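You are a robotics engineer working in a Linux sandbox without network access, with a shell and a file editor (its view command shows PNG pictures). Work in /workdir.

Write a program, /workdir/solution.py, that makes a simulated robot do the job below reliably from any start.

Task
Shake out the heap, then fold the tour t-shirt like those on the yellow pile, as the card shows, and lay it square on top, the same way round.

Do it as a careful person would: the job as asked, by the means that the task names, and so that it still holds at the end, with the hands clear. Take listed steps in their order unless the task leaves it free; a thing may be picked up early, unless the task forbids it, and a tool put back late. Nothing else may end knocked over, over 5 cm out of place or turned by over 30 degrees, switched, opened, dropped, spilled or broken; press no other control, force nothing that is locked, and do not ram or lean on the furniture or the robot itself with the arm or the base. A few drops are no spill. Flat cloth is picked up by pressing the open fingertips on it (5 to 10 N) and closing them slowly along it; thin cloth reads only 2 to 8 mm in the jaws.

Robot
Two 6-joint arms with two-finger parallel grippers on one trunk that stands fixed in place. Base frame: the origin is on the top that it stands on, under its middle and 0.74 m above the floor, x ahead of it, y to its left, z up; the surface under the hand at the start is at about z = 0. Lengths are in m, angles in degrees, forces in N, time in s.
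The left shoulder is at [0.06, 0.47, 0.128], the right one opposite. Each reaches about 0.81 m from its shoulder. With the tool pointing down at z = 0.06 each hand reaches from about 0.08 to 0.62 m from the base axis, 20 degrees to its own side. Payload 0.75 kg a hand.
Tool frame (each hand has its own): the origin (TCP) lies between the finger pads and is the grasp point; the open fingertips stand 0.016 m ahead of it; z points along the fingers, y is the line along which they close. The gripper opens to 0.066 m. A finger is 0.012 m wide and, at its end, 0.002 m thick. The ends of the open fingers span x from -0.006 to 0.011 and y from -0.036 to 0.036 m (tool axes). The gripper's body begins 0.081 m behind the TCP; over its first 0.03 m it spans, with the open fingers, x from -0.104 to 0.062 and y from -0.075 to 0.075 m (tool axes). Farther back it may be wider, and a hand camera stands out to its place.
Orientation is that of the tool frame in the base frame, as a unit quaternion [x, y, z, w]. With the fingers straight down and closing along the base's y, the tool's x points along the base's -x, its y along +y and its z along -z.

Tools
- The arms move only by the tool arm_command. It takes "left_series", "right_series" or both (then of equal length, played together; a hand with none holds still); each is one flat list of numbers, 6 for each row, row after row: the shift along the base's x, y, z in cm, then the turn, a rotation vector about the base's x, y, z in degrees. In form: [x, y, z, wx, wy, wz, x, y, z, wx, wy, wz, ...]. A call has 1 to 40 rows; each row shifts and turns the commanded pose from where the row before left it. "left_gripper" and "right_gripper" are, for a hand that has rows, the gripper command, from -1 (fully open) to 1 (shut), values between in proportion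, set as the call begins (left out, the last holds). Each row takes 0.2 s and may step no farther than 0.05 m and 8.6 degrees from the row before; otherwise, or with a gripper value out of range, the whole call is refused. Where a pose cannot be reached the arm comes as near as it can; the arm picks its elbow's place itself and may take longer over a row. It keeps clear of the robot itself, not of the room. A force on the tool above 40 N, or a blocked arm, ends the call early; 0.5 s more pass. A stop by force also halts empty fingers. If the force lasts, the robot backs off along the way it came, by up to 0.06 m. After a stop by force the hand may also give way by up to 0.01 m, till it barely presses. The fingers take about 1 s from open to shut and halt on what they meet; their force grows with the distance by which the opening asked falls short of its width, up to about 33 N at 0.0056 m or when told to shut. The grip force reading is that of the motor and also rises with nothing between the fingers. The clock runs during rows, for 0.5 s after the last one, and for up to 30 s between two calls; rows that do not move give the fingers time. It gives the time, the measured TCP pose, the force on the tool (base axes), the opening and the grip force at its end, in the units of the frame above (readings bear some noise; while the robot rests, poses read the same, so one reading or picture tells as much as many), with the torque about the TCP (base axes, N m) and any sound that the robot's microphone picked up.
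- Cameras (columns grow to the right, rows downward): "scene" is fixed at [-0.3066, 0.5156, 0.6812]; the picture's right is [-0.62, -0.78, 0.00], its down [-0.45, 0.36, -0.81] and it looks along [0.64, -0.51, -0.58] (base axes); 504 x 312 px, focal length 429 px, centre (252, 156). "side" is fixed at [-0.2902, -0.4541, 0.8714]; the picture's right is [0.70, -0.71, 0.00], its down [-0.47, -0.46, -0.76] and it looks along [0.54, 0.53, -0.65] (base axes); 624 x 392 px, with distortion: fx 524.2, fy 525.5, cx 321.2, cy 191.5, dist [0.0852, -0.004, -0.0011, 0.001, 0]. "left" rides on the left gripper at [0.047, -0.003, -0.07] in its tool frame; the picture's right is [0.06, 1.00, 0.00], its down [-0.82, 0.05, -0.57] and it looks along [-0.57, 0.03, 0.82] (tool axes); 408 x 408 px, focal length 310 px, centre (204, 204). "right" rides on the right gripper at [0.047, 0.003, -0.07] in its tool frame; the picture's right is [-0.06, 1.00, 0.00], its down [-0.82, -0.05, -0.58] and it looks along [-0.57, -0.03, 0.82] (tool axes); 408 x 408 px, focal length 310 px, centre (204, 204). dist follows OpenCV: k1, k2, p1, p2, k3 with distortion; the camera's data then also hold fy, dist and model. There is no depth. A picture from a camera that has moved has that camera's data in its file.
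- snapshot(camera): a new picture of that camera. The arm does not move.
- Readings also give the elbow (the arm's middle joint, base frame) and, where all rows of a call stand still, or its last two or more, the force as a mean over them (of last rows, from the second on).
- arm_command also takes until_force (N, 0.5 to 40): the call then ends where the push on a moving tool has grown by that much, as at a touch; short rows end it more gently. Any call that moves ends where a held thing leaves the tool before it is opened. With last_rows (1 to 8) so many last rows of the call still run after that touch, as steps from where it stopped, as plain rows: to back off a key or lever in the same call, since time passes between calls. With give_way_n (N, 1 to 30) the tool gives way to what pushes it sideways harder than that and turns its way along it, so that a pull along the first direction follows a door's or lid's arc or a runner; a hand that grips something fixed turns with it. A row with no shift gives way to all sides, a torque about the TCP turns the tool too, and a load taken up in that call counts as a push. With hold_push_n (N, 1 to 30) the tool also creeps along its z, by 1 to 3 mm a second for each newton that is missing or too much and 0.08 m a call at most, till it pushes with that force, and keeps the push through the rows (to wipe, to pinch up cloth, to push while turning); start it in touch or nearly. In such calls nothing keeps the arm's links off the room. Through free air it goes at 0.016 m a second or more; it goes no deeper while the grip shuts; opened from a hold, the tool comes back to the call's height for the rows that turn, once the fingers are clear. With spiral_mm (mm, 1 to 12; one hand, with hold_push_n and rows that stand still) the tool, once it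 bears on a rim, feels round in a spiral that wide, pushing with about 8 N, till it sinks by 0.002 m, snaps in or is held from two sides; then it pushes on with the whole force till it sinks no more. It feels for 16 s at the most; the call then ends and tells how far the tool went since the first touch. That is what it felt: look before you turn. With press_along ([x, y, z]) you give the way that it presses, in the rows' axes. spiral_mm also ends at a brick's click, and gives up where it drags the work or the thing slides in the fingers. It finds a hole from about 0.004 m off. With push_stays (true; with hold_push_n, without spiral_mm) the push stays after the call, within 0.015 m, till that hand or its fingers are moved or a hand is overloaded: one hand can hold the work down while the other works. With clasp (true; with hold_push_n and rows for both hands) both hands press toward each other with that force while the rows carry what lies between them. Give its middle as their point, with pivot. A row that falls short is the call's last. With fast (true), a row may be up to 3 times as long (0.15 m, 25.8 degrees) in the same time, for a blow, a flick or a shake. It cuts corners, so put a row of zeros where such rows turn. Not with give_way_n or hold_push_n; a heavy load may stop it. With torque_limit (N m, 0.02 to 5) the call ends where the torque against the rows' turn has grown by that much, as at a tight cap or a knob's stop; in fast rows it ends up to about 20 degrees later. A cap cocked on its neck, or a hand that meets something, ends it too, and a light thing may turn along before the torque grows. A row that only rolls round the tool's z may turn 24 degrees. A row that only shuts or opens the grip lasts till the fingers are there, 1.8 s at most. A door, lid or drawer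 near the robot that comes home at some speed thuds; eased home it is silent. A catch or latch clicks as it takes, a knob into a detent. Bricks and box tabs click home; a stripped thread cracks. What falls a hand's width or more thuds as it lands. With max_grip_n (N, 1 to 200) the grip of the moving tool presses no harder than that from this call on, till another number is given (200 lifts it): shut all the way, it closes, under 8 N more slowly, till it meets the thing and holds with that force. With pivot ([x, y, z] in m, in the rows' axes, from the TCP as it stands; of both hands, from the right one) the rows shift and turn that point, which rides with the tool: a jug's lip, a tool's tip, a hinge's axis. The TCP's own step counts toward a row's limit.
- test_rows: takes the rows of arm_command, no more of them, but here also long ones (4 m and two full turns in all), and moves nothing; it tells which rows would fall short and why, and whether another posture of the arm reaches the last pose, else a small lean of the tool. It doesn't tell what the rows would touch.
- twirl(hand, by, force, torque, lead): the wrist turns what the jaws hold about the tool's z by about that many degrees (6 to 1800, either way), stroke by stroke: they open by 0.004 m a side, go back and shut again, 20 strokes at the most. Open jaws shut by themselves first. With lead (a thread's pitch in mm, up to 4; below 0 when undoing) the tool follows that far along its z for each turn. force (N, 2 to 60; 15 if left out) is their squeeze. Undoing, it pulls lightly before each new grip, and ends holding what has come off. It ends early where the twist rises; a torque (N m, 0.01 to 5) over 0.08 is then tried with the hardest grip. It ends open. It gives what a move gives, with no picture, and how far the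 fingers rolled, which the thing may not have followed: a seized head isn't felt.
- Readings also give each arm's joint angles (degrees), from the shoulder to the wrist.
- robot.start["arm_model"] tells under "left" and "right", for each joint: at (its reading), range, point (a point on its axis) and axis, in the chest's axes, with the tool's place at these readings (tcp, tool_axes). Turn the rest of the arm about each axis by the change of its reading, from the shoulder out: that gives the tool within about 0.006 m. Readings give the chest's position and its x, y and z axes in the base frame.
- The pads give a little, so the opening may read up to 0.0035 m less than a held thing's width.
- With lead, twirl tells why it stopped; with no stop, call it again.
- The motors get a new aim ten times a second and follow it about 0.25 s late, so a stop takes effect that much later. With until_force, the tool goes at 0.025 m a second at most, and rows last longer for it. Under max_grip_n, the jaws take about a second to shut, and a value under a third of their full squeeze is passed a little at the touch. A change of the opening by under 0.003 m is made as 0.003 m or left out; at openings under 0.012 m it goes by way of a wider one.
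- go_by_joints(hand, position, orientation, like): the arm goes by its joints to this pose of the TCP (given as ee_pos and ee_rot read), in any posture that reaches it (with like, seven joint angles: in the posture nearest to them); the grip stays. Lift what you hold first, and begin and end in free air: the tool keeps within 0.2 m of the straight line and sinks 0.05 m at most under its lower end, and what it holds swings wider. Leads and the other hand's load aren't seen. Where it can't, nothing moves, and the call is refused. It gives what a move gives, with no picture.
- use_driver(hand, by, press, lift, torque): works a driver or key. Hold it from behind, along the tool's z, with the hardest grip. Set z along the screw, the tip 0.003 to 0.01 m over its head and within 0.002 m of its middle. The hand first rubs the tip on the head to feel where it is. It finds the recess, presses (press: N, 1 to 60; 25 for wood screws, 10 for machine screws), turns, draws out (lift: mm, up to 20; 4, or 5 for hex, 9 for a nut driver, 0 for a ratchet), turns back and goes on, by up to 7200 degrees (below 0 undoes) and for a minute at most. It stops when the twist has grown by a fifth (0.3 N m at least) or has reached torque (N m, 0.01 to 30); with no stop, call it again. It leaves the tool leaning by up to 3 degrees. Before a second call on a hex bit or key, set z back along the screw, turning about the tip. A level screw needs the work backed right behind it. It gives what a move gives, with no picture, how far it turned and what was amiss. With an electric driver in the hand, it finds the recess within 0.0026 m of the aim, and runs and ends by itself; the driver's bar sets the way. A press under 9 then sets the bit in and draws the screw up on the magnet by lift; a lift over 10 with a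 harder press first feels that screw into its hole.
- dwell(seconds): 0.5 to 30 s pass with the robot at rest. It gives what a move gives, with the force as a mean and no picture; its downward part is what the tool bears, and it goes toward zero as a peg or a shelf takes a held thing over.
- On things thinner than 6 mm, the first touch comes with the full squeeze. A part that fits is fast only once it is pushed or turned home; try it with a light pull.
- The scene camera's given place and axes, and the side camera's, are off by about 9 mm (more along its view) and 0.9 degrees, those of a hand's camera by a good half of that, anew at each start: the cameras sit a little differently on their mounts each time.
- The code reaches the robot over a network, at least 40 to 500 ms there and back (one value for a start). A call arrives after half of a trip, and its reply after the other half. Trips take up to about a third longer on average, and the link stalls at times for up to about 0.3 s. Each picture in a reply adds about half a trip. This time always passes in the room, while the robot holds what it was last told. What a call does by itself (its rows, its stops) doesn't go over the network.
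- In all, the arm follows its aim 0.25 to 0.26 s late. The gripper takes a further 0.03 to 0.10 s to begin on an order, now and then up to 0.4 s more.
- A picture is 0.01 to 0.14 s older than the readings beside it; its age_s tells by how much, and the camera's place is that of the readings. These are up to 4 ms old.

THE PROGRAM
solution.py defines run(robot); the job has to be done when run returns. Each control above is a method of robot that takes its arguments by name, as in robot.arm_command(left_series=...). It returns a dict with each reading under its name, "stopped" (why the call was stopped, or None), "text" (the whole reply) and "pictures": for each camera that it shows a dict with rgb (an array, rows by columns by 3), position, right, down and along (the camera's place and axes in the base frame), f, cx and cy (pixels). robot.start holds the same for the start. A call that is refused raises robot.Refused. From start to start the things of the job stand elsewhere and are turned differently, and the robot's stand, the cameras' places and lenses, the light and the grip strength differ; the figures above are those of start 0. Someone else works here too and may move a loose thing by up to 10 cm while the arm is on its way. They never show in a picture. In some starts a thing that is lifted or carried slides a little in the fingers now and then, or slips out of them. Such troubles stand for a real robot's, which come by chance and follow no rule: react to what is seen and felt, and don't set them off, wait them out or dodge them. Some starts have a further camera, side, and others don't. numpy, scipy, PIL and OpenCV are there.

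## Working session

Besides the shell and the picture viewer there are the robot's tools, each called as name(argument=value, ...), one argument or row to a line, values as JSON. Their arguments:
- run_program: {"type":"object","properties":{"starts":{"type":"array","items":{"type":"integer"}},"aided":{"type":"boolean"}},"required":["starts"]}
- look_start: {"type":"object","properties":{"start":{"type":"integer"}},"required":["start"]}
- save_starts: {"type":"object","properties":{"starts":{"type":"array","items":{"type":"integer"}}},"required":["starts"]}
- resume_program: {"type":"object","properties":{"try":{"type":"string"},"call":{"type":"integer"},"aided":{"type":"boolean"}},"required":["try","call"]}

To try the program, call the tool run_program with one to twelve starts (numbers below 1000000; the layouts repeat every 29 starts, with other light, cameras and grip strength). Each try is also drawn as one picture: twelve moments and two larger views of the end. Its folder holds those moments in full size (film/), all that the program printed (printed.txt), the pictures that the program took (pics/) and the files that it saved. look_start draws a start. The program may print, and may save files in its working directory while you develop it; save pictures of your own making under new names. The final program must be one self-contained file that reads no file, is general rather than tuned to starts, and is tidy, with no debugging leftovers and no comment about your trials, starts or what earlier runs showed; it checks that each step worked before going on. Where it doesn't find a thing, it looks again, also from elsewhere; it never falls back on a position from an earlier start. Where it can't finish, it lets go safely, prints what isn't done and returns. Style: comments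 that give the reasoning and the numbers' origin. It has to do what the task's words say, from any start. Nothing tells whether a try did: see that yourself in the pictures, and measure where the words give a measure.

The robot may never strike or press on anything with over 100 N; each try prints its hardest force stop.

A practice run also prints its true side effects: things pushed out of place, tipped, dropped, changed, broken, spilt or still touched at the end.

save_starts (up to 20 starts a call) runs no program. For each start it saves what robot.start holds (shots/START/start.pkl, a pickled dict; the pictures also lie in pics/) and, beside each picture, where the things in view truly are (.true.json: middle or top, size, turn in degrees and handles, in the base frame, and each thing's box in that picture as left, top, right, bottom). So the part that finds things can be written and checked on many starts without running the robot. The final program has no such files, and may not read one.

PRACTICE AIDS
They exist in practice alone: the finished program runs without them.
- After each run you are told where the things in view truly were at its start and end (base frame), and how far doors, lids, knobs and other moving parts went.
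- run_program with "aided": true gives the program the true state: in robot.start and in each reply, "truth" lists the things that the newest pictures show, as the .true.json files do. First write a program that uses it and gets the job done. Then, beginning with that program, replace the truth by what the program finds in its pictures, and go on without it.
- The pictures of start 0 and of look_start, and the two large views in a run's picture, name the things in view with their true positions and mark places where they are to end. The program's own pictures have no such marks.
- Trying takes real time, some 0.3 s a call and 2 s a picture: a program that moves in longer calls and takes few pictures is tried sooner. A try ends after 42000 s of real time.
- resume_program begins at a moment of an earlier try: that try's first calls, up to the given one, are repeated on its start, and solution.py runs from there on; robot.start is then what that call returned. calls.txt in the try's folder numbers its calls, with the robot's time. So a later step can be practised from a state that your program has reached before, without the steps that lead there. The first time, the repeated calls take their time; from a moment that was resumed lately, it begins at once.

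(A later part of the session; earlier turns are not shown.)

```bash
cd /workdir; cat src/30_arms.py src/60_hands.py
```

```text
# -------------------------------------------------------------------- room

class Room:
    """What the arms have to keep clear of: card, pile, table, the cameras' post and each other."""
    MARGIN, APART = 0.012, 0.02     # from things, and between the arms, of which both may stray
    # Balls (x, y, z, radius in tool axes) that fill the gripper's extents as described.
    GRIPPER = np.array([[0, -0.053, -0.098, 0.022], [0, 0.053, -0.098, 0.022], [0.037, 0, -0.1, 0.025],
                        [-0.078, 0, -0.103, 0.027], [-0.04, 0, -0.108, 0.03], [0, 0, -0.115, 0.037],
                        [0, 0, -0.16, 0.037], [0, -0.035, -0.045, 0.016], [0, 0.035, -0.045, 0.016]])
    # Radii below and above 8 cm; those of an arm's foot take in the margin that the robot keeps from it.
    POST, ARM_FOOT = (0.05, 0.025), (0.118, 0.092)
    # Small steps of a pose that count alike: leaning is preferred to leaving the place.
    STEPS = np.diag([0.0005, 0.0005, 0, 1, 1, 0])[[0, 1, 3, 4]]

    def __init__(self, solid=((9.0, 9.0, 0.0),)):
        self.solid = cKDTree(solid)

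    def balls(self, hand, pose):
        axes = axes_of(hand, pose)
        elbow, wrist = links(hand, joints(hand, pose[:3], axes))[:2]
        return (np.vstack([pose[:3] + self.GRIPPER[:, :3] @ axes.T, np.linspace(wrist, elbow, 10)]),
                np.r_[self.GRIPPER[:, 3], np.full(10, 0.035)])

    def gap(self, poses):
        """The least clearance of one or both arms; the fingertips themselves may touch."""
        balls = {h: self.balls(h, p) for h, p in poses.items()}
        gaps = []
        for hand, (points, radii) in balls.items():
            xy, z = points[:, :2], points[:, 2]
            post = length(xy) - np.where(z < 0.08, *self.POST)
            foot = np.where(z < 0.19, length(xy - SHOULDER[hand][:2]) - np.where(z < 0.08, *self.ARM_FOOT), 1)
            gaps.append((np.min([post, foot, z, self.solid.query(points)[0]], axis=0) - radii).min())
        return min(*gaps, self.between(*balls.values()))

    @staticmethod
    def between(first, second=None):
        return (length(first[0][:, None] - second[0]) - first[1][:, None] - second[1]).min() if second else np.inf

    def cleared(self, poses, movable):
        """The poses, with those of the movable hands leaned and shifted till they are in reach and clear."""
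        poses = {h: eased(h, p) if h in movable else p for h, p in poses.items()}
        for _ in range(12):
            gap = self.gap(poses)
            if gap > self.MARGIN - 0.002:
                break
            gains = np.array([[self.gap({**poses, h: eased(h, poses[h] + s)}) - gap for s in self.STEPS]
                              for h in movable])
            if not gains.any():
                break
            steps = gains * min((self.MARGIN - gap) / (gains**2).sum(), 8 / abs(gains).max())
            poses.update({h: eased(h, poses[h] + s @ self.STEPS) for h, s in zip(movable, steps)})
        return poses


# -------------------------------------------------------------------- arms

ROW = 0.2                           # seconds
PLAIN_ROW, FAST_ROW = (0.049, 8.4), (0.147, 25.0)     # a little under the limits of a row
BRISK, CALM, GENTLE = 0.45, 0.24, 0.12    # speeds in m/s


class Arms:
    """Both arms, with the poses that they were last sent to, all in true (calibrated) terms."""

    def __init__(self, robot):
        self.robot, self.reply = robot, robot.start
        self.calibration = Calibration(set(robot.start["pictures"]) | set(HANDS))
        self.room = Room()
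        self.opening = {h: robot.start[h + "_width"] for h in HANDS}
        self.aim, self.pose, self.adrift = {}, {}, set()
        self.take_readings(HANDS)

    def take_readings(self, hands):
        """After a stop the robot aims at where its hands are, and so must the next rows."""
        for hand in hands:
            self.aim[hand] = (np.array(self.reply[hand + "_ee_pos"], float),
                              Rotation.from_quat(self.reply[hand + "_ee_rot"]).as_matrix())
        self.update_poses()

    def update_poses(self):
        self.pose = {h: pose_of(h, *self.calibration.true_tool(h, *self.aim[h])) for h in HANDS}

    def width(self, hand):
        return self.reply[hand + "_width"]

    def sag(self, hand):
        """How far a hand hangs under its aim: up to 2.5 cm when its arm is stretched out."""
        return self.aim[hand][0][2] - self.reply[hand + "_ee_pos"][2]

    def holds(self, hand):
        """Empty shut jaws read 0, and cloth in them 2 mm or more."""
        return self.opening[hand] == 0 and self.width(hand) > 0.0007

    def move(self):
        return Move(self)

    def rows_for(self, paths, hands):
        """The aims that make the hands follow their paths, the rows between these, and whether they are fast."""
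        aims = {h: [self.aim[h]] + [self.calibration.reading_for(h, p[:3], axes_of(h, p)) for p in paths[h][1:]]
                for h in hands}
        rows = np.array([[np.r_[b[0] - a[0], turn_vector(b[1] @ a[1].T)] for a, b in zip(aim, aim[1:])]
                         for aim in aims.values()])
        steps = np.stack([length(rows[..., :3]), length(rows[..., 3:])], axis=-1).max(axis=0)
        parts = np.maximum(np.ceil((steps / FAST_ROW).max(axis=1)), 1).astype(int)
        rows = np.repeat(rows / parts[:, None], parts, axis=1) * [100, 100, 100, 1, 1, 1]
        calls = [{h + "_series": r[first:first + 40].ravel().round(4).tolist() for h, r in zip(hands, rows)}
                 for first in range(0, rows.shape[1], 40)]
        return aims, calls, bool((steps > PLAIN_ROW).any())

    def in_reach(self, paths, hands):
        """Whether the robot itself finds that it can follow the paths."""
        return "fall short" not in self.robot.test_rows(**self.rows_for(paths, hands)[1][0])["text"]

    def play(self, paths, openings):
        """Run one row for each pose of the paths; returns why the robot stopped, if it did."""
        hands = [h for h in HANDS if h in openings or np.ptp(paths[h], axis=0).any()] or HANDS
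        aims, calls, fast = self.rows_for(paths, hands)
        options = {h + "_gripper": 1 - 2 * w / FULL_OPENING for h, w in openings.items()}
        if fast:
            options["fast"] = True
        self.opening.update(openings)
        for series in calls:
            self.reply = self.robot.arm_command(**series, **options)
            self.adrift.update(h for h in hands if self.reply["stopped"] or h + " hand out of reach" in self.reply["text"])
            if self.reply["stopped"]:
                self.take_readings(hands)
                return self.reply["stopped"]
        for hand in hands:
            self.aim[hand], self.pose[hand] = aims[hand][-1], paths[hand][-1]
            if hand in self.adrift and self.pose[hand][2] > 0.1:
                self.anchor(hand)
        return None

    def anchor(self, hand):
        """A stop or a row that falls short shifts all later rows; a move by joints sets the aim right again."""
        pos, axes = self.aim[hand]
        try:
            self.reply = self.robot.go_by_joints(
                hand=hand, position=pos.tolist(), orientation=Rotation.from_matrix(axes).as_quat().tolist(),
                like=list(self.reply[hand + "_joint angles"]))
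            self.adrift.discard(hand)
        except self.robot.Refused:
            self.take_readings([hand])


class Move:
    """Legs of a movement of both hands, gathered so that they run without a halt between them."""

    def __init__(self, arms):
        self.arms = arms
        self.paths = {h: [arms.pose[h]] for h in HANDS}
        self.last = dict(arms.pose)

    def to(self, goals, speed=BRISK, rows=None):
        """A straight leg to a pose, or to a point with the fingers as they are, for each hand named."""
        room, named = self.arms.room, list(goals)
        self.last.update({h: np.r_[g, self.last[h][len(g):]] for h, g in goals.items()})
        first = {h: path[-1] for h, path in self.paths.items()}
        final = room.cleared({**first, **{h: self.last[h] for h in named}}, named)
        steps = {h: final[h] - first[h] for h in HANDS}
        if rows is None:
            rows = max(int(np.ceil(max(length(s[:3]) / (speed * ROW), length(s[3:]) / 21, 0.1)))
                       for s in steps.values())
        for k in range(1, rows + 1):
            poses = room.cleared({h: first[h] + steps[h] * k / rows for h in HANDS}, named)
            for hand in HANDS:
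                self.paths[hand].append(poses[hand])
        return self

    def straight(self, goals, rows):
        """A leg to poses that are known to be in reach and clear, which are kept to exactly."""
        for hand, path in self.paths.items():
            path += list(np.linspace(path[-1], goals.get(hand, path[-1]), rows + 1)[1:])
        self.last.update(goals)
        return self

    def by(self, shift, hands=HANDS, speed=BRISK, rows=None):
        return self.to({h: self.last[h][:3] + shift for h in hands}, speed, rows)

    def wait(self, seconds):
        for path in self.paths.values():
            path += [path[-1]] * round(seconds / ROW)
        return self

    def in_reach(self):
        return self.arms.in_reach(self.paths, HANDS)

    def run(self, openings=None):
        return self.arms.play(self.paths, openings or {})


def fingertips(axes, opening):
    """The corners of both fingers' ends, from the TCP."""
    return np.array([[x, y * opening / 2, TIP] for x in (-0.004, 0.008) for y in (-1, 1)]) @ axes.T


def touching(hand, point, axes, opening):
    """The pose with the middle between the fingertips over a point and the lowest of them at its height."""
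    tips = fingertips(axes, opening)
    return pose_of(hand, point - at(tips.mean(axis=0), tips[:, 2].min()), axes)


def raised(pose, height):
    return pose + [0, 0, height, 0, 0, 0]


def viewing(hand, point, target, roll):
    """The pose at point, near the roll given, that shows the target just clear of the fingertips."""
    offset, camera = MOUNT[hand]
    axes = axes_of(hand, place(point, roll=roll))
    for _ in range(3):
        sight = unit(target - point - axes @ offset)
        axes = turn(np.degrees(np.cross(axes @ camera @ unit((0, -0.2, 1)), sight))) @ axes
    pose = pose_of(hand, point, axes)
    pose[5] = roll
    return pose
# ---------------------------------------------------------------- pinching

PRESS = 0.003       # aiming this far under the table makes the soft joints press with 5 to 10 N
RELEASE = 0.03      # wider open, low fingers would drag the cloth apart
CORNER_GRIP, CORNER_OPENING = 0.024, 0.034


class Spot:
    """A pinch: one fingertip lands on the cloth at inner, the other one the opening farther outward.

    The closing line may be skewed from that heading by the angles given, at a cost. The outer
    fingertip comes down to the height, and the inner one stays higher by the cloth's thickness.
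    """

    def __init__(self, inner, outward, opening, skews, height=0.0, thickness=0.0):
        self.inner, self.outward, self.opening = np.asarray(inner, float), outward, opening
        self.skews, self.height, self.thickness = skews, height, thickness
        self.unroll = 0.0      # by how much the wrist will have to roll back afterwards

    def middle(self, skew):
        return self.inner + toward(self.outward + skew) * self.opening / 2

    def pose(self, hand, grasp, opening):
        """The pose in which the fingers, so far open, just touch; a grasp is a skew, a flip and a lean."""
        skew, flip, lean = grasp
        tilt = min(np.degrees(self.thickness / opening), 20)
        upright = turn(at(toward(self.outward + skew + 90), 0) * tilt) @ rz(self.outward + skew + flip) @ DOWN
        return touching(hand, at(self.middle(skew), self.height), turn(upright[:, 1] * lean) @ upright, opening)

    def poses(self, hand, grasp):
        return [self.pose(hand, grasp, self.opening)]

    def closing(self, hand, grasp):
        """The steps from landing to holding, each a pose, an opening and a time."""
        # The fingers need 0.3 s to begin and shut at their full opening a second; meanwhile they sink on.
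        return [(raised(self.pose(hand, grasp, self.opening), -PRESS - 0.0005), 0.0, 0.3 + self.opening / FULL_OPENING)]

    def choices(self, room, hand):
        """The grasps that are in reach, each with its cost and its pose, best first.

        The fingertips' heights are set, so the tool is free to lean about its closing line only.
        """
        found = []
        for grasp in itertools.product(self.skews, (-90, 90), range(-42, 43, 6)):
            poses, (skew, _, lean) = self.poses(hand, grasp), grasp
            if all(abs(p[5]) < 166 and beyond(hand, p) == 0 and not cramped(hand, p)
                   and room.gap({hand: p}) > room.MARGIN for p in poses):
                later = abs(poses[0][5] + skew - self.unroll)
                winding = 0.05 * (abs(poses[0][5]) + later) + max(later - 160, 0)
                found.append((abs(skew) + lean**2 / 30 + winding, grasp, poses[0]))
        return sorted(found, key=lambda f: f[0])


class Step(Spot):
    """A pinch across the step from a thin layer up to a thick stack; each fingertip drags only what it bears on.

    To keep the outer one bearing, the jaws close by stages and tilt more at each.
    """

    def middle(self, skew):
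        return super().middle(0)

    def poses(self, hand, grasp):
        return [self.pose(hand, grasp, w) for w in np.linspace(self.opening, 0.008, 4)]

    def closing(self, hand, grasp):
        stages = zip(self.poses(hand, grasp), np.linspace(self.opening, 0.008, 4))
        return [(raised(pose, -PRESS), w, ROW) if w > 0.01 else (raised(pose, -PRESS), 0.0, 3 * ROW)
                for pose, w in stages][1:]


def edge_spot(point, outward, grip, thickness, height=0.0):
    """A pinch across a straight edge, which lifts all its plies as a small flap and leaves no lasting crease.

    One fingertip lands by grip inside the edge, the other one clear of it.
    """
    return Spot(point - toward(outward) * grip, outward, min(grip + 0.01, FULL_OPENING), range(-50, 51, 10),
                height, thickness)


def corner_spot(tip, pointing, line=None):
    """A pinch across the edge at a corner; at best square to the line to the other hand, if that is given."""
    outward = pointing if line is None else pointing + wrap(2 * (line + 90 - pointing)) / 2
    skews = [s for s in range(-165, 166, 15) if abs(outward + s - pointing) <= 75]
    return Spot(tip - CORNER_GRIP * toward(pointing), outward, CORNER_OPENING, skews)


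def bound_for(spots, ends):
    """Tell the spots of both hands where they will be carried to."""
    turned = wrap(heading(ends["left"] - ends["right"]) - heading(spots["left"].inner - spots["right"].inner))
    for hand, spot in spots.items():
        spot.unroll = turned - bearing(hand, ends[hand]) + bearing(hand, spot.inner)
    return spots


def grasps_for(room, spots):
    """The grasps for one hand's spot or both hands' spots that keep the arms apart, best first."""
    options = [[(cost, h, grasp, room.balls(h, pose)) for cost, grasp, pose in s.choices(room, h)]
               for h, s in spots.items()]
    for choice in sorted(itertools.product(*options), key=lambda c: sum(option[0] for option in c)):
        if room.between(*(option[3] for option in choice)) > room.APART:
            yield {hand: grasp for _, hand, grasp, _ in choice}


def backward_lean(hand, point, way, most):
    """The lean that points the fingers as far back from a heading as the arm reaches; leaning across it helps."""
    local = rz(bearing(hand, point))[:2, :2]
    across = toward(way + 90) * np.sign(toward(way + 90) @ local[:, 0])
    leans = [side * across - back * toward(way) for back in range(most, -46, -5) for side in (0, 15, 30)]
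    return next((lean for lean in leans if beyond(hand, place(point + TIP * UP, *(lean @ local)), 3) == 0), leans[-1])


class Hands:
    """Pinching cloth, carrying it and letting it go."""

    def __init__(self, arms):
        self.arms = arms
        self.pinched, self.held = {}, {}      # the poses and the fingertips' places at the last pinch

    def landing(self, poses):
        """The move that presses the open fingertips down; a hand that has no part in it keeps out of the way."""
        def higher(height):
            return {h: raised(p, height) for h, p in poses.items()}

        move, above = self.arms.move(), higher(0.09)
        if len(poses) == 2 and length(poses["left"][:2] - poses["right"][:2]) < 0.27:
            # A rolling wrist trails the rest of its arm, so the hands finish rolling well apart.
            move.to({h: p + np.r_[0.05 * unit(p[:2] - above[OTHER[h]][:2]), 0.03, 0, 0, 0] for h, p in above.items()})
            move.wait(2 * ROW).to(above, rows=2)
        else:
            move.to({**{h: PARK[h] for h in HANDS if not self.arms.holds(h)}, **above})
        return move.straight(higher(0.012), 2).straight(higher(0.001 - PRESS), 1).wait(ROW)

    def plan(self, spots):
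        """The best grasps that the robot can reach and the move to them, or None.

        Grasps of about the same cost are much alike, so after one that fails, ever more are skipped.
        """
        for rank, grasps in enumerate(itertools.islice(grasps_for(self.arms.room, spots), 101)):
            if np.sqrt(rank) % 1 == 0:
                move = self.landing({h: s.poses(h, grasps[h])[0] for h, s in spots.items()})
                if move.in_reach():
                    return grasps, move
        return None

    def pinch(self, spots):
        arms, plan = self.arms, self.plan(spots)
        if plan is None:
            raise Trouble("the cloth is out of reach")
        grasps, move = plan
        if move.run({h: s.opening for h, s in spots.items()}):
            raise Missed("a hand met something on its way to the cloth")
        for step in zip(*(s.closing(h, grasps[h]) for h, s in spots.items())):
            poses, openings, seconds = zip(*step)
            arms.move().straight(dict(zip(spots, poses)), round(max(seconds) / ROW)).run(dict(zip(spots, openings)))
        self.pinched = dict(arms.pose)
        self.held = {h: (p[:3] + TIP * axes_of(h, p)[:, 2])[:2] for h, p in self.pinched.items()}
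        if not all(map(arms.holds, spots)):
            raise Missed("a pinch came up empty")

    def check(self, *hands):
        if self.arms.reply["stopped"] or not all(map(self.arms.holds, hands)):
            raise Trouble(self.arms.reply["stopped"] or "the cloth has slipped out")

    def skew(self, hand, line):
        """By how much the closing line at the pinch was off square to a heading."""
        return wrap(2 * (heading(axes_of(hand, self.pinched[hand])[:, 1]) - line - 90)) / 2

    def carrying(self, hand, xy, z, turned=0.0, lean=(0.0, 0.0)):
        """The pose with the fingertips at xy and z, turned by so much since the pinch.

        lean is the way in which the fingers point, seen from above, times their angle from upright.
        """
        first = self.pinched[hand]
        roll = np.clip(first[5] + bearing(hand, xy) - bearing(hand, first) - turned, -165, 165)
        pose = eased(hand, place(at(xy, z + TIP), *(lean @ rz(bearing(hand, xy))[:2, :2]), roll))
        pose[:3] += TIP * (-UP - axes_of(hand, pose)[:, 2])
        return pose

    def pair(self, centre, way, span, z, tilt=0.0, leans=(0.0, 0.0), squared=1.0):
        """Poses for both hands, the left one lying toward way from the right one and higher by tilt.

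        The share squared of the pinches' skew is rolled out, so that the jaws lie flat on hanging cloth.
        """
        room, line = self.arms.room, heading(self.held["left"] - self.held["right"])
        half = np.sqrt(span**2 - tilt**2) * toward(way) / 2
        # The grippers are wider than a folded shirt, so close together they have to lean apart.
        for apart in range(0, 40, 2):
            poses = {h: self.carrying(h, centre + k * half, z + k * tilt / 2, wrap(way - line) - squared * self.skew(h, line),
                                      lean - k * apart * toward(way))
                     for h, k, lean in zip(HANDS, (1, -1), np.broadcast_to(leans, (2, 2)))}
            if room.between(*(room.balls(h, p) for h, p in poses.items())) > room.APART:
                break
        return poses

    def let_go(self, hands=HANDS, sweep=None):
        """Open a little and draw the fingers back off the cloth; a sweep before that unrolls the flap they held."""
        arms = self.arms
        low = [h for h in hands if arms.pose[h][2] < 0.14 or arms.opening[h] == 0]
        if low:
            move = arms.move().wait(ROW)
            if sweep is not None:
                move.wait(ROW).by(sweep, low, rows=2)
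            move.to({h: move.last[h][:3] - 0.05 * axes_of(h, arms.pose[h])[:, 2] for h in low}, rows=2)
            move.by(UP * 0.07, low, rows=1).run({h: max(arms.opening[h], RELEASE) for h in low})
```

```bash
cd /workdir; cat src/70_job.py src/72_spread.py
```

```text
# --------------------------------------------------------------------- job

# Poses from which the two hand cameras together see all of the table between pile, card and edge.
LOOK = {"left": place((0.37, 0.31, 0.49), 38, -9, -162), "right": place((0.18, -0.04, 0.48), 48, 24, 148)}
LEFT_LOOK = place((0.22, 0.26, 0.55), 46, -18, -153)      # the most that the left one sees alone
PARK = {"left": place((0.35, 0.42, 0.3), roll=-90), "right": place((0.28, -0.33, 0.3), roll=90)}
# Views of the table with much lean and roll between them, which the calibration needs.
SURVEY = {"left": [place((0.3, 0.3, 0.25), -20), place((0.33, 0.1, 0.22), -10), place((0.33, 0.1, 0.22), roll=-80),
                   place((0.2, 0.2, 0.42), 30, 0, -165), place((0.45, 0.44, 0.42), 35, 0, -165), LOOK["left"]],
          "right": [place((0.3, -0.35, 0.25), -20), place((0.3, -0.2, 0.22), -10), place((0.3, -0.2, 0.22), roll=80),
                    place((0.33, -0.17, 0.42), 30, 0, 165), place((0.1, -0.22, 0.42), 30, 0, 165), LOOK["right"]]}
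MOST_SECONDS = 900      # three times as long as the job takes


class Job:
    """The robot's arms, eyes and hands, and what they have found on the table."""

    def __init__(self, robot):
        self.arms = Arms(robot)
        self.eyes, self.hands = Eyes(self.arms), Hands(self.arms)
        self.table = None
        self.last_look = None, []       # the arms' reply at the last look, and its pictures

    def check_time(self):
        if self.arms.reply["time_s"] > MOST_SECONDS:
            raise TimeoutError("the time that was set for the job is up")

    def tour(self):
        """Pictures of the whole table by the hand cameras."""
        pictures = []
        for poses in zip(*SURVEY.values()):
            self.arms.move().to(dict(zip(HANDS, poses))).run()
            pictures += self.eyes.snap(*HANDS)
        return pictures

    def survey(self):
        """Calibrate, and find the pile, the card and the free table."""
        pictures, fixed = self.tour(), self.eyes.snap(*self.eyes.fixed)
        self.fit = self.arms.calibration.fit(pictures + fixed)
        self.arms.update_poses()
        self.eyes.learn_wood(pictures + fixed)
        top = self.eyes.top(pictures)
        # The pile covers more of the table than the heap does, and shows its print.
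        places = [GRID[mask].mean(axis=0) for mask in patches(top.yellow) if area(mask) > 0.015]
        self.table = Table(self.find_pile(places), top)
        self.arms.room = self.table.room

    def find_pile(self, places):
        """Look at each place from two sides, and from two more if need be."""
        for xy in places:
            pictures = []
            for picture in self.views_of(xy):
                pictures.append(picture)
                try:
                    pile = Pile(self.eyes, pictures)
                except Trouble:
                    continue
                if 0.8 * SHIRT_LENGTH < 2 * pile.length < 1.2 * SHIRT_LENGTH:
                    return pile
        raise Trouble("the pile is not found")

    def check_pile(self):
        """Whether the pile's own print shows; if that has moved, the pile is measured again."""
        old = self.table.pile
        pictures, label = self.print_near(old.lie.origin)
        if label is None or abs(label[2] - old.height) > 0.008:
            return False
        if length(label - old.label) > 0.01:
            pile = Pile(self.eyes, pictures)
            # Where the shirt touches the pile they look like one, and only the print's shift is known.
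            if max(abs(pile.width - old.width), abs(pile.length - old.length)) > 0.01:
                pile.width, pile.length = old.width, old.length
                pile.lie = Lie(old.lie.origin + (label - old.label)[:2], old.lie.way)
            self.table = Table(pile, self.table.top)
            self.arms.room = self.table.room
        return True

    def troubled(self, trouble):
        pass

    def print_near(self, xy):
        """Pictures of a place, and the middle of the print that they show there, or None."""
        pictures = []
        for picture in self.views_of(xy):
            pictures.append(picture)
            label = Pile.find_label(self.eyes, pictures)
            if label is not None:
                break
        return pictures, label

    def beside_pile(self, pictures, z=0.003):
        """The largest piece of cloth that the pictures show beside the pile, or None; a scrap does not count."""
        top = self.eyes.top(pictures, z)
        found = patches(top.yellow & ~self.table.pile.mask(0.015))
        return Patch(found[0], top) if found and area(found[0]) > 0.002 else None

    def shirt_in(self, pictures, z=0.003):
        patch = self.beside_pile(pictures, z)
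        if patch is None:
            raise Trouble("the shirt is not in sight")
        return patch

    def overview(self):
        """Let go and take pictures from above, unless nothing has moved since the last ones."""
        if self.last_look[0] is not self.arms.reply:
            self.hands.let_go()
            self.arms.move().to(LOOK).run({h: FULL_OPENING for h in HANDS})
            self.last_look = self.arms.reply, self.eyes.snap(*HANDS)
        return self.last_look[1]

    def look(self, z=0.003):
        """The shirt, whose edges lie at about the height z, as seen from above or else from all round."""
        return self.beside_pile(self.overview(), z) or self.shirt_in(self.tour(), z)

    def look_past_right_hand(self):
        """Let go with the left hand only, and look at the shirt with its camera."""
        self.hands.let_go(["left"])
        self.arms.move().to({"left": LEFT_LOOK}).run({"left": FULL_OPENING})
        return self.shirt_in(self.eyes.snap("left", *self.eyes.fixed))

    def views_of(self, xy):
        """Pictures of a place on the pile by the right hand's camera, from one side after the other."""
        self.hands.let_go()
        for shift in ((0.08, 0.02), (-0.06, 0.0), (0.02, 0.08), (0.06, -0.06)):
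            pose = viewing("right", at(xy + shift, 0.38), at(xy, 0.04), 160)
            self.arms.move().to({"left": PARK["left"], "right": pose}).run({"right": FULL_OPENING})
            yield self.eyes.snap("right")[0]
# --------------------------------------------------------------- spreading

# Of each side of the shirt, the right hand takes the hem corner and the left hand the sleeve tip.
CORNER = {"right": HEM, "left": SLEEVE}
OUTWARD = {"right": toward(-45), "left": toward(13)}
# Laying down by two hands, row by row: the share of the way that is made, and the height as a share
# of the hanging length. The hands come straight down till the cloth's lower end lies on the table,
# and then go forward about as fast as they sink, so that it is neither dragged nor piled up.
LAYING = np.array([[0, 1.16], [0, 1.065], [0, 0.97], [0, 0.87], [0, 0.775], [0.083, 0.715], [0.167, 0.655],
                   [0.25, 0.59], [0.333, 0.53], [0.417, 0.47], [0.5, 0.41], [0.583, 0.355], [0.667, 0.305],
                   [0.75, 0.25], [0.833, 0.195], [0.917, 0.145], [1, 0.09], [1, 0.025]])
DIAGONAL = length(SLEEVE + HEM * (1, -1))       # from a sleeve's tip to the opposite hem corner: no line is longer
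TRAIL_VIEW = viewing("right", np.array([0.32, -0.14, 0.28]), np.array([0.33, 0.03, 0]), -35)


def open_share(patch):
    return area(patch.mask) / cv2.contourArea(SHIRT.corners.astype(np.float32))


class Spread:
    """What is seen of the shirt: how its flat part lies, and how well its corners show."""

    def __init__(self, patch, guess=None):
        self.patch = patch
        self.lie = SHIRT.refined(guess, patch) if guess else SHIRT.fitted(patch, range(0, 360, 4))
        self.misses = SHIRT.misses(self.lie, patch)[0]
        self.matched = SHIRT.matched(self.lie, patch)
        # Doubled along any one line, the shirt still covers more than half of its area.
        self.recognised = open_share(patch) > 0.52
        inked = ~patch.top.yellow & patch.mask & (length(GRID - self.lie.place(PRINT)) < 0.07)
        self.face_up = area(inked) > 0.002      # the disc covers 0.005 square metres
        self.due = {(h, side): self.lie.place(CORNER[h] * (side, 1)) for h in HANDS for side in (1, -1)}
        self.tips, self.showing = {}, {}
        for key, due in self.due.items():
            self.find_corner(key, due)

    def find_corner(self, key, due, within=0.09):
        """Note the tip that stands for a corner, and from 0 to 1 how near its place and how square it is."""
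        hand, side = key
        tip = self.patch.tip_toward(self.lie.axes @ (OUTWARD[hand] * (side, 1)), due, within)
        self.tips[key] = due if tip is None else tip
        self.showing[key] = 0 if tip is None else np.exp(-(1.5 * length(tip - due) / within)**2) * self.patch.squareness(tip)

    def worth(self, side):
        """How well a side shows; a hem corner that is not the true one does more harm than such a sleeve tip."""
        return self.showing["right", side] * np.sqrt(self.showing["left", side])

    def corner_near(self, xy):
        return min(self.due, key=lambda key: length(self.due[key] - xy))

    def miss_near(self, uv, within):
        """How far the cloth's edge is from the pattern's, on average round a place of the pattern."""
        return self.misses[length(SHIRT.points - uv) < within].mean()

    def roughness(self):
        """The worst fault, in units of what folding still smooths out: a pleat, a tucked collar or hem, a slack corner."""
        # Its blurred rim makes a quite flat shirt look 4 % larger than the pattern.
        return max((1.04 - open_share(self.patch)) / 0.065,
                   self.miss_near((0, SHIRT_LENGTH), 0.13) / 0.013, self.miss_near((0, 0), 0.1) / 0.008,
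                   *(length(self.tips[key] - due) / 0.032 if self.showing[key] else np.inf for key, due in self.due.items()))

    def spot(self, hand, side, line=None):
        tip = self.tips[hand, side]
        return corner_spot(tip, self.patch.outward_at(tip), line)


class Spreader:
    """Gets the shirt from a heap to lying flat and face down.

    Whatever a hanging cloth is held by, a corner hangs lowest. So one hand finds the ends of a
    diagonal; laid down by these the shirt shows a whole side, and laid down by that it is flat.
    """

    def __init__(self, job):
        self.job, self.arms, self.hands = job, job.arms, job.hands
        self.laid = []      # where the hands were when they last laid the shirt down
        self.progress = []      # how much of the outline matched before each lay by a side
        self.misses = 0         # pinches that missed in a row

    def free_x(self, y, gap):
        """How far ahead a thing may be at y if it is to keep this gap from the card."""
        xs = np.arange(0.36, 0.62, 0.005)
        blocked = sample(self.job.table.space, np.c_[xs, np.full(len(xs), y)]) < 0
        return (xs[blocked.argmax()] if blocked.any() else xs[-1]) - gap

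    def trail(self, hanging):
        """Hang the shirt from the left hand, shake it and lay it toward +y; returns a spot at its loose end."""
        first = np.array([min(0.33, self.free_x(0, 0.16)), -0.05])
        way = np.array([0.03, hanging + 0.06])      # longer than the cloth, which draws it straight
        roll = np.clip(self.arms.pose["left"][5], -120, 0)
        move = self.arms.move().by(UP * 0.07, ["left"], CALM)
        move.to({"left": place(at(first, 0.605), 40, 0, roll), "right": PARK["right"]})
        for _ in range(2):
            move.by(-UP * 0.13, ["left"], rows=1).by(UP * 0.13, ["left"], rows=1)
        move.wait(2 * ROW).to({"left": place(at(first + 0.08 * way, hanging - 0.03), 30, 0, roll)})
        move.to({"left": place(at(first + 0.5 * way, hanging / 2), 0, 0, roll)})
        move.to({"left": at(first + 0.87 * way, 0.07), "right": TRAIL_VIEW})
        move.to({"left": at(first + way, 0.035)}, CALM).run()
        self.hands.check("left")
        self.laid = [self.arms.pose["left"][:2]]
        cloth = self.job.shirt_in(self.job.eyes.snap("right"))
        tip = cloth.farthest_from(self.laid[0])
        return corner_spot(tip, cloth.outward_at(tip))

    def took(self, spots):
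        """Pinch the spots if they are in reach."""
        if self.hands.plan(spots) is None:
            return False
        self.hands.pinch(spots)
        return True

    def shake_out(self, height):
        """Take the heap in the middle with wide open fingers; held there, it hangs some 0.4 m long."""
        heap = self.job.look()
        depth = distance_to(~heap.mask)[heap.mask]
        inner = heap.points[depth > depth.max() / 2]
        for xy in inner[np.argsort(length(inner - heap.centre))][::100]:
            if self.took({"left": Spot(xy - (FULL_OPENING / 2, 0), 0, FULL_OPENING, range(-30, 31, 15), height)}):
                return self.trail(0.42)
        raise Trouble("the heap is out of reach")

    def take_back(self):
        """Lift a badly laid shirt off the pile by the part that lies nearest to the left arm."""
        pile = self.job.table.pile
        spots = [Spot(pile.lie.place((u, v)), pile.lie.way, 0.05, range(-90, 91, 15), pile.height + PRESS)
                 for u in (-0.05, 0, 0.05) for v in (0.04, 0, -0.04)]
        self.hands.let_go()
        for spot in sorted(spots, key=lambda s: length(s.inner - SHOULDER["left"][:2])):
            if self.took({"left": spot}):
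                self.arms.move().by(UP * 0.35, ["left"], CALM).run()
                return self.trail(0.45)
        raise Trouble("the shirt on the pile is out of reach")

    def stretch(self, spot):
        """Go from one lowest corner to the next till the trail is a diagonal, and lay the shirt down by its ends."""
        self.progress = []
        for tries_left in (2, 1, 0):
            self.hands.let_go()
            self.hands.pinch({"left": spot})
            spot = self.trail(DIAGONAL - CORNER_GRIP)
            # Hems and cuffs curl, which takes some 3 cm off a trail.
            whole = length(spot.inner - self.laid[0]) > DIAGONAL - 2 * CORNER_GRIP - 0.036
            if (whole or not tries_left) and self.took({"right": spot}):
                self.lay_by_ends(DIAGONAL)
                return self.go_on_from_ends()

    def hang(self, span, depth, squared):
        """Hang the shirt, depth long, from both hands and shake it."""
        hands = self.hands
        high, line = np.array([0.32, 0.11 if squared else 0.15]), hands.held["left"] - hands.held["right"]
        move = self.arms.move().by(UP * 0.07, speed=CALM)
        move.to(hands.pair((high + hands.held["right"] + line / 2) / 2, 88 + wrap(heading(line) - 88) / 3,
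                           min(span, length(line)), 0.6 * depth, squared=squared))
        move.to(hands.pair(high, 88, span, 1.14 * depth, squared=squared))
        for _ in range(2):
            move.by(-UP * 0.1, rows=1).by(UP * 0.1, rows=1)
        move.wait(3 * ROW).run()
        hands.check(*HANDS)

    def lay(self, span, depth, first, last, squared):
        """Lay the hanging shirt down; first and last are the middle between the hands and their line's heading."""
        move = self.arms.move()
        for k, (made, height) in enumerate(LAYING):
            turned = min(made * (2.5 - 1.5 * made), 1)      # the line is straight before much cloth is down
            x, y, way = np.add(first, np.subtract(last, first) * (made, made, turned))
            # A sleeve sticks out farther than a hem corner, so the left hand is the higher one.
            tilt = 0.07 * min(height, 1) * squared
            move.to(self.hands.pair(np.array([x, y]), way, span, height * depth, tilt, squared=squared),
                    rows=1 if k else 5)
        move.run()
        self.hands.check(*HANDS)
        self.laid = [self.arms.pose[h][:2] for h in HANDS]

    def lay_by_ends(self, apart):
        """Lay the shirt down toward the card by two corners that are so far apart."""
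        held = self.hands.held
        span = min(length(held["left"] - held["right"]) + 0.015, apart - 2 * CORNER_GRIP)
        last = np.array([min(0.42, self.free_x(-0.05, 0.085)), -0.05]) + span / 2 * toward(82)
        self.hang(span, 0.33, 0)
        self.lay(span, 0.33, (0.16, 0.14, 78), (*last, 82), 0)

    def go_on_from_ends(self):
        """Laid down by a diagonal, the shirt shows its free sleeve; the right hand keeps what it has."""
        seen = Spread(self.job.look_past_right_hand())
        left, right = map(seen.corner_near, self.laid)
        if not seen.recognised:
            return
        if right[0] == "right":
            # That is a hem corner, and the free sleeve is on its side.
            if seen.showing["left", right[1]] > 0.2 and self.took({"left": self.side_spots(seen, right[1])["left"]}):
                self.lay_by_side()
            return
        if left[0] == "right":
            # That is a sleeve. Pleats shorten the free one, so it is looked for farther round its place.
            free = "left", -right[1]
            seen.find_corner(free, seen.due[free], 0.13)
            if seen.showing[free] < 0.1 or not self.took({"left": seen.spot(*free)}):
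                return
            self.lay_by_ends(2 * SLEEVE[0])
        # Laid down by both sleeves, the shirt shows its hem, and the left hand takes over the right one's sleeve.
        seen = Spread(self.job.look())
        sleeve = seen.corner_near(self.laid[1])
        seen.find_corner(sleeve, self.laid[1] - (0, CORNER_GRIP), 0.07)
        if sleeve[0] == "left" and seen.recognised:
            self.by_side(seen, sleeve[1], least=0.2, slack=0.045)

    def side_ends(self):
        """Where the fingertips are when the shirt has been laid out by its far side."""
        return {h: self.job.table.layout.place(CORNER[h] - CORNER_GRIP * OUTWARD[h]) for h in HANDS}

    def side_spots(self, seen, side):
        line = heading(seen.tips["left", side] - seen.tips["right", side])
        return bound_for({h: seen.spot(h, side, line) for h in HANDS}, self.side_ends())

    def lay_by_side(self, slack=0.02):
        """Lay the shirt out by a side, drawing so much slack out of it."""
        ends, held = self.side_ends(), self.hands.held
        line, depth = ends["left"] - ends["right"], SLEEVE[0] + HEM[0]
        span = min(length(held["left"] - held["right"]) + slack, length(line) + 0.006)
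        self.hang(span, depth, 1)
        self.lay(span, depth, (0.04, 0.12, 104), (*(ends["right"] + line / 2), heading(line)), 1)
        self.hands.let_go(sweep=at(0.03 * toward(-15), 0))

    def by_side(self, seen, side, least=0.3, slack=0.02):
        """Lay the shirt out by a side, if its corners show well enough."""
        if seen.worth(side) < least or not self.took(self.side_spots(seen, side)):
            return False
        self.progress.append(seen.matched)
        self.lay_by_side(slack)
        return True

    def by_a_side(self, seen):
        """The side that is held ends as side 1, so the shirt turns over when it is held by side -1."""
        # That is wanted when the print is up, and worth a try when the last two lays gained nothing.
        stuck = len(self.progress) > 1 and np.ptp(self.progress[-2:] + [seen.matched]) < 0.12
        wanted = -1 if seen.face_up or stuck else 1
        sides = sorted((1, -1), key=lambda s: -seen.worth(s) * ((3 if stuck else 1.7) if s == wanted else 1))
        return len(self.progress) < 8 and any(self.by_side(seen, side) for side in sides)

    def by_a_sleeve(self, seen):
        """From a sleeve's tip, the opposite hem corner hangs lowest."""
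        for side in sorted((1, -1), key=lambda s: -seen.showing["left", s]):
            spot = seen.spot("left", side)
            if seen.showing["left", side] > 0.4 and self.hands.plan({"left": spot}):
                self.stretch(spot)
                return True
        return False

    def by_a_tip(self, patch):
        """What lies farthest from where the shirt was last held is a corner."""
        held = np.linspace(self.laid[0], self.laid[-1], 20)
        for tip in patch.edge[np.argsort(-cKDTree(held).query(patch.edge)[0])][:200:20]:
            spot = corner_spot(tip, patch.outward_at(tip))
            if self.hands.plan({"left": spot}):
                self.stretch(spot)
                return True
        return False

    def ready(self, seen):
        """Whether the shirt lies flat and face down where it can be folded; each further lay lowers the demand a little."""
        return (seen.roughness() < np.clip(0.84 + 0.08 * len(self.progress), 1, 1.3) and not seen.face_up
                and abs(wrap(seen.lie.way - self.job.table.layout.way)) < 15)

    def step(self, seen):
        """One step toward flat, by the shortest way that what is seen allows and that has not just failed."""
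        if seen.recognised and self.misses < 2 and (self.by_a_side(seen) or self.by_a_sleeve(seen)):
            return
        if not (self.laid and self.misses == 0 and self.by_a_tip(seen.patch)):
            # The heap is some 7 cm high and covers a sixth of the shirt's area; each pinch that misses goes deeper.
            heights = (0.05, 0.03, 0.012) if open_share(seen.patch) < 0.21 else (0.012, 0.004, 0.0)
            self.stretch(retried(self.shake_out, heights))

    def spread(self):
        """Go on till the shirt has been laid down ready for folding; returns how it lies."""
        while True:
            seen = Spread(self.job.look())
            if self.laid and self.ready(seen):
                self.laid, self.progress = [], []
                return seen.lie
            self.job.check_time()
            try:
                self.step(seen)
                self.misses = 0
            except Missed as miss:
                self.job.troubled(miss)
                self.misses += 1
```

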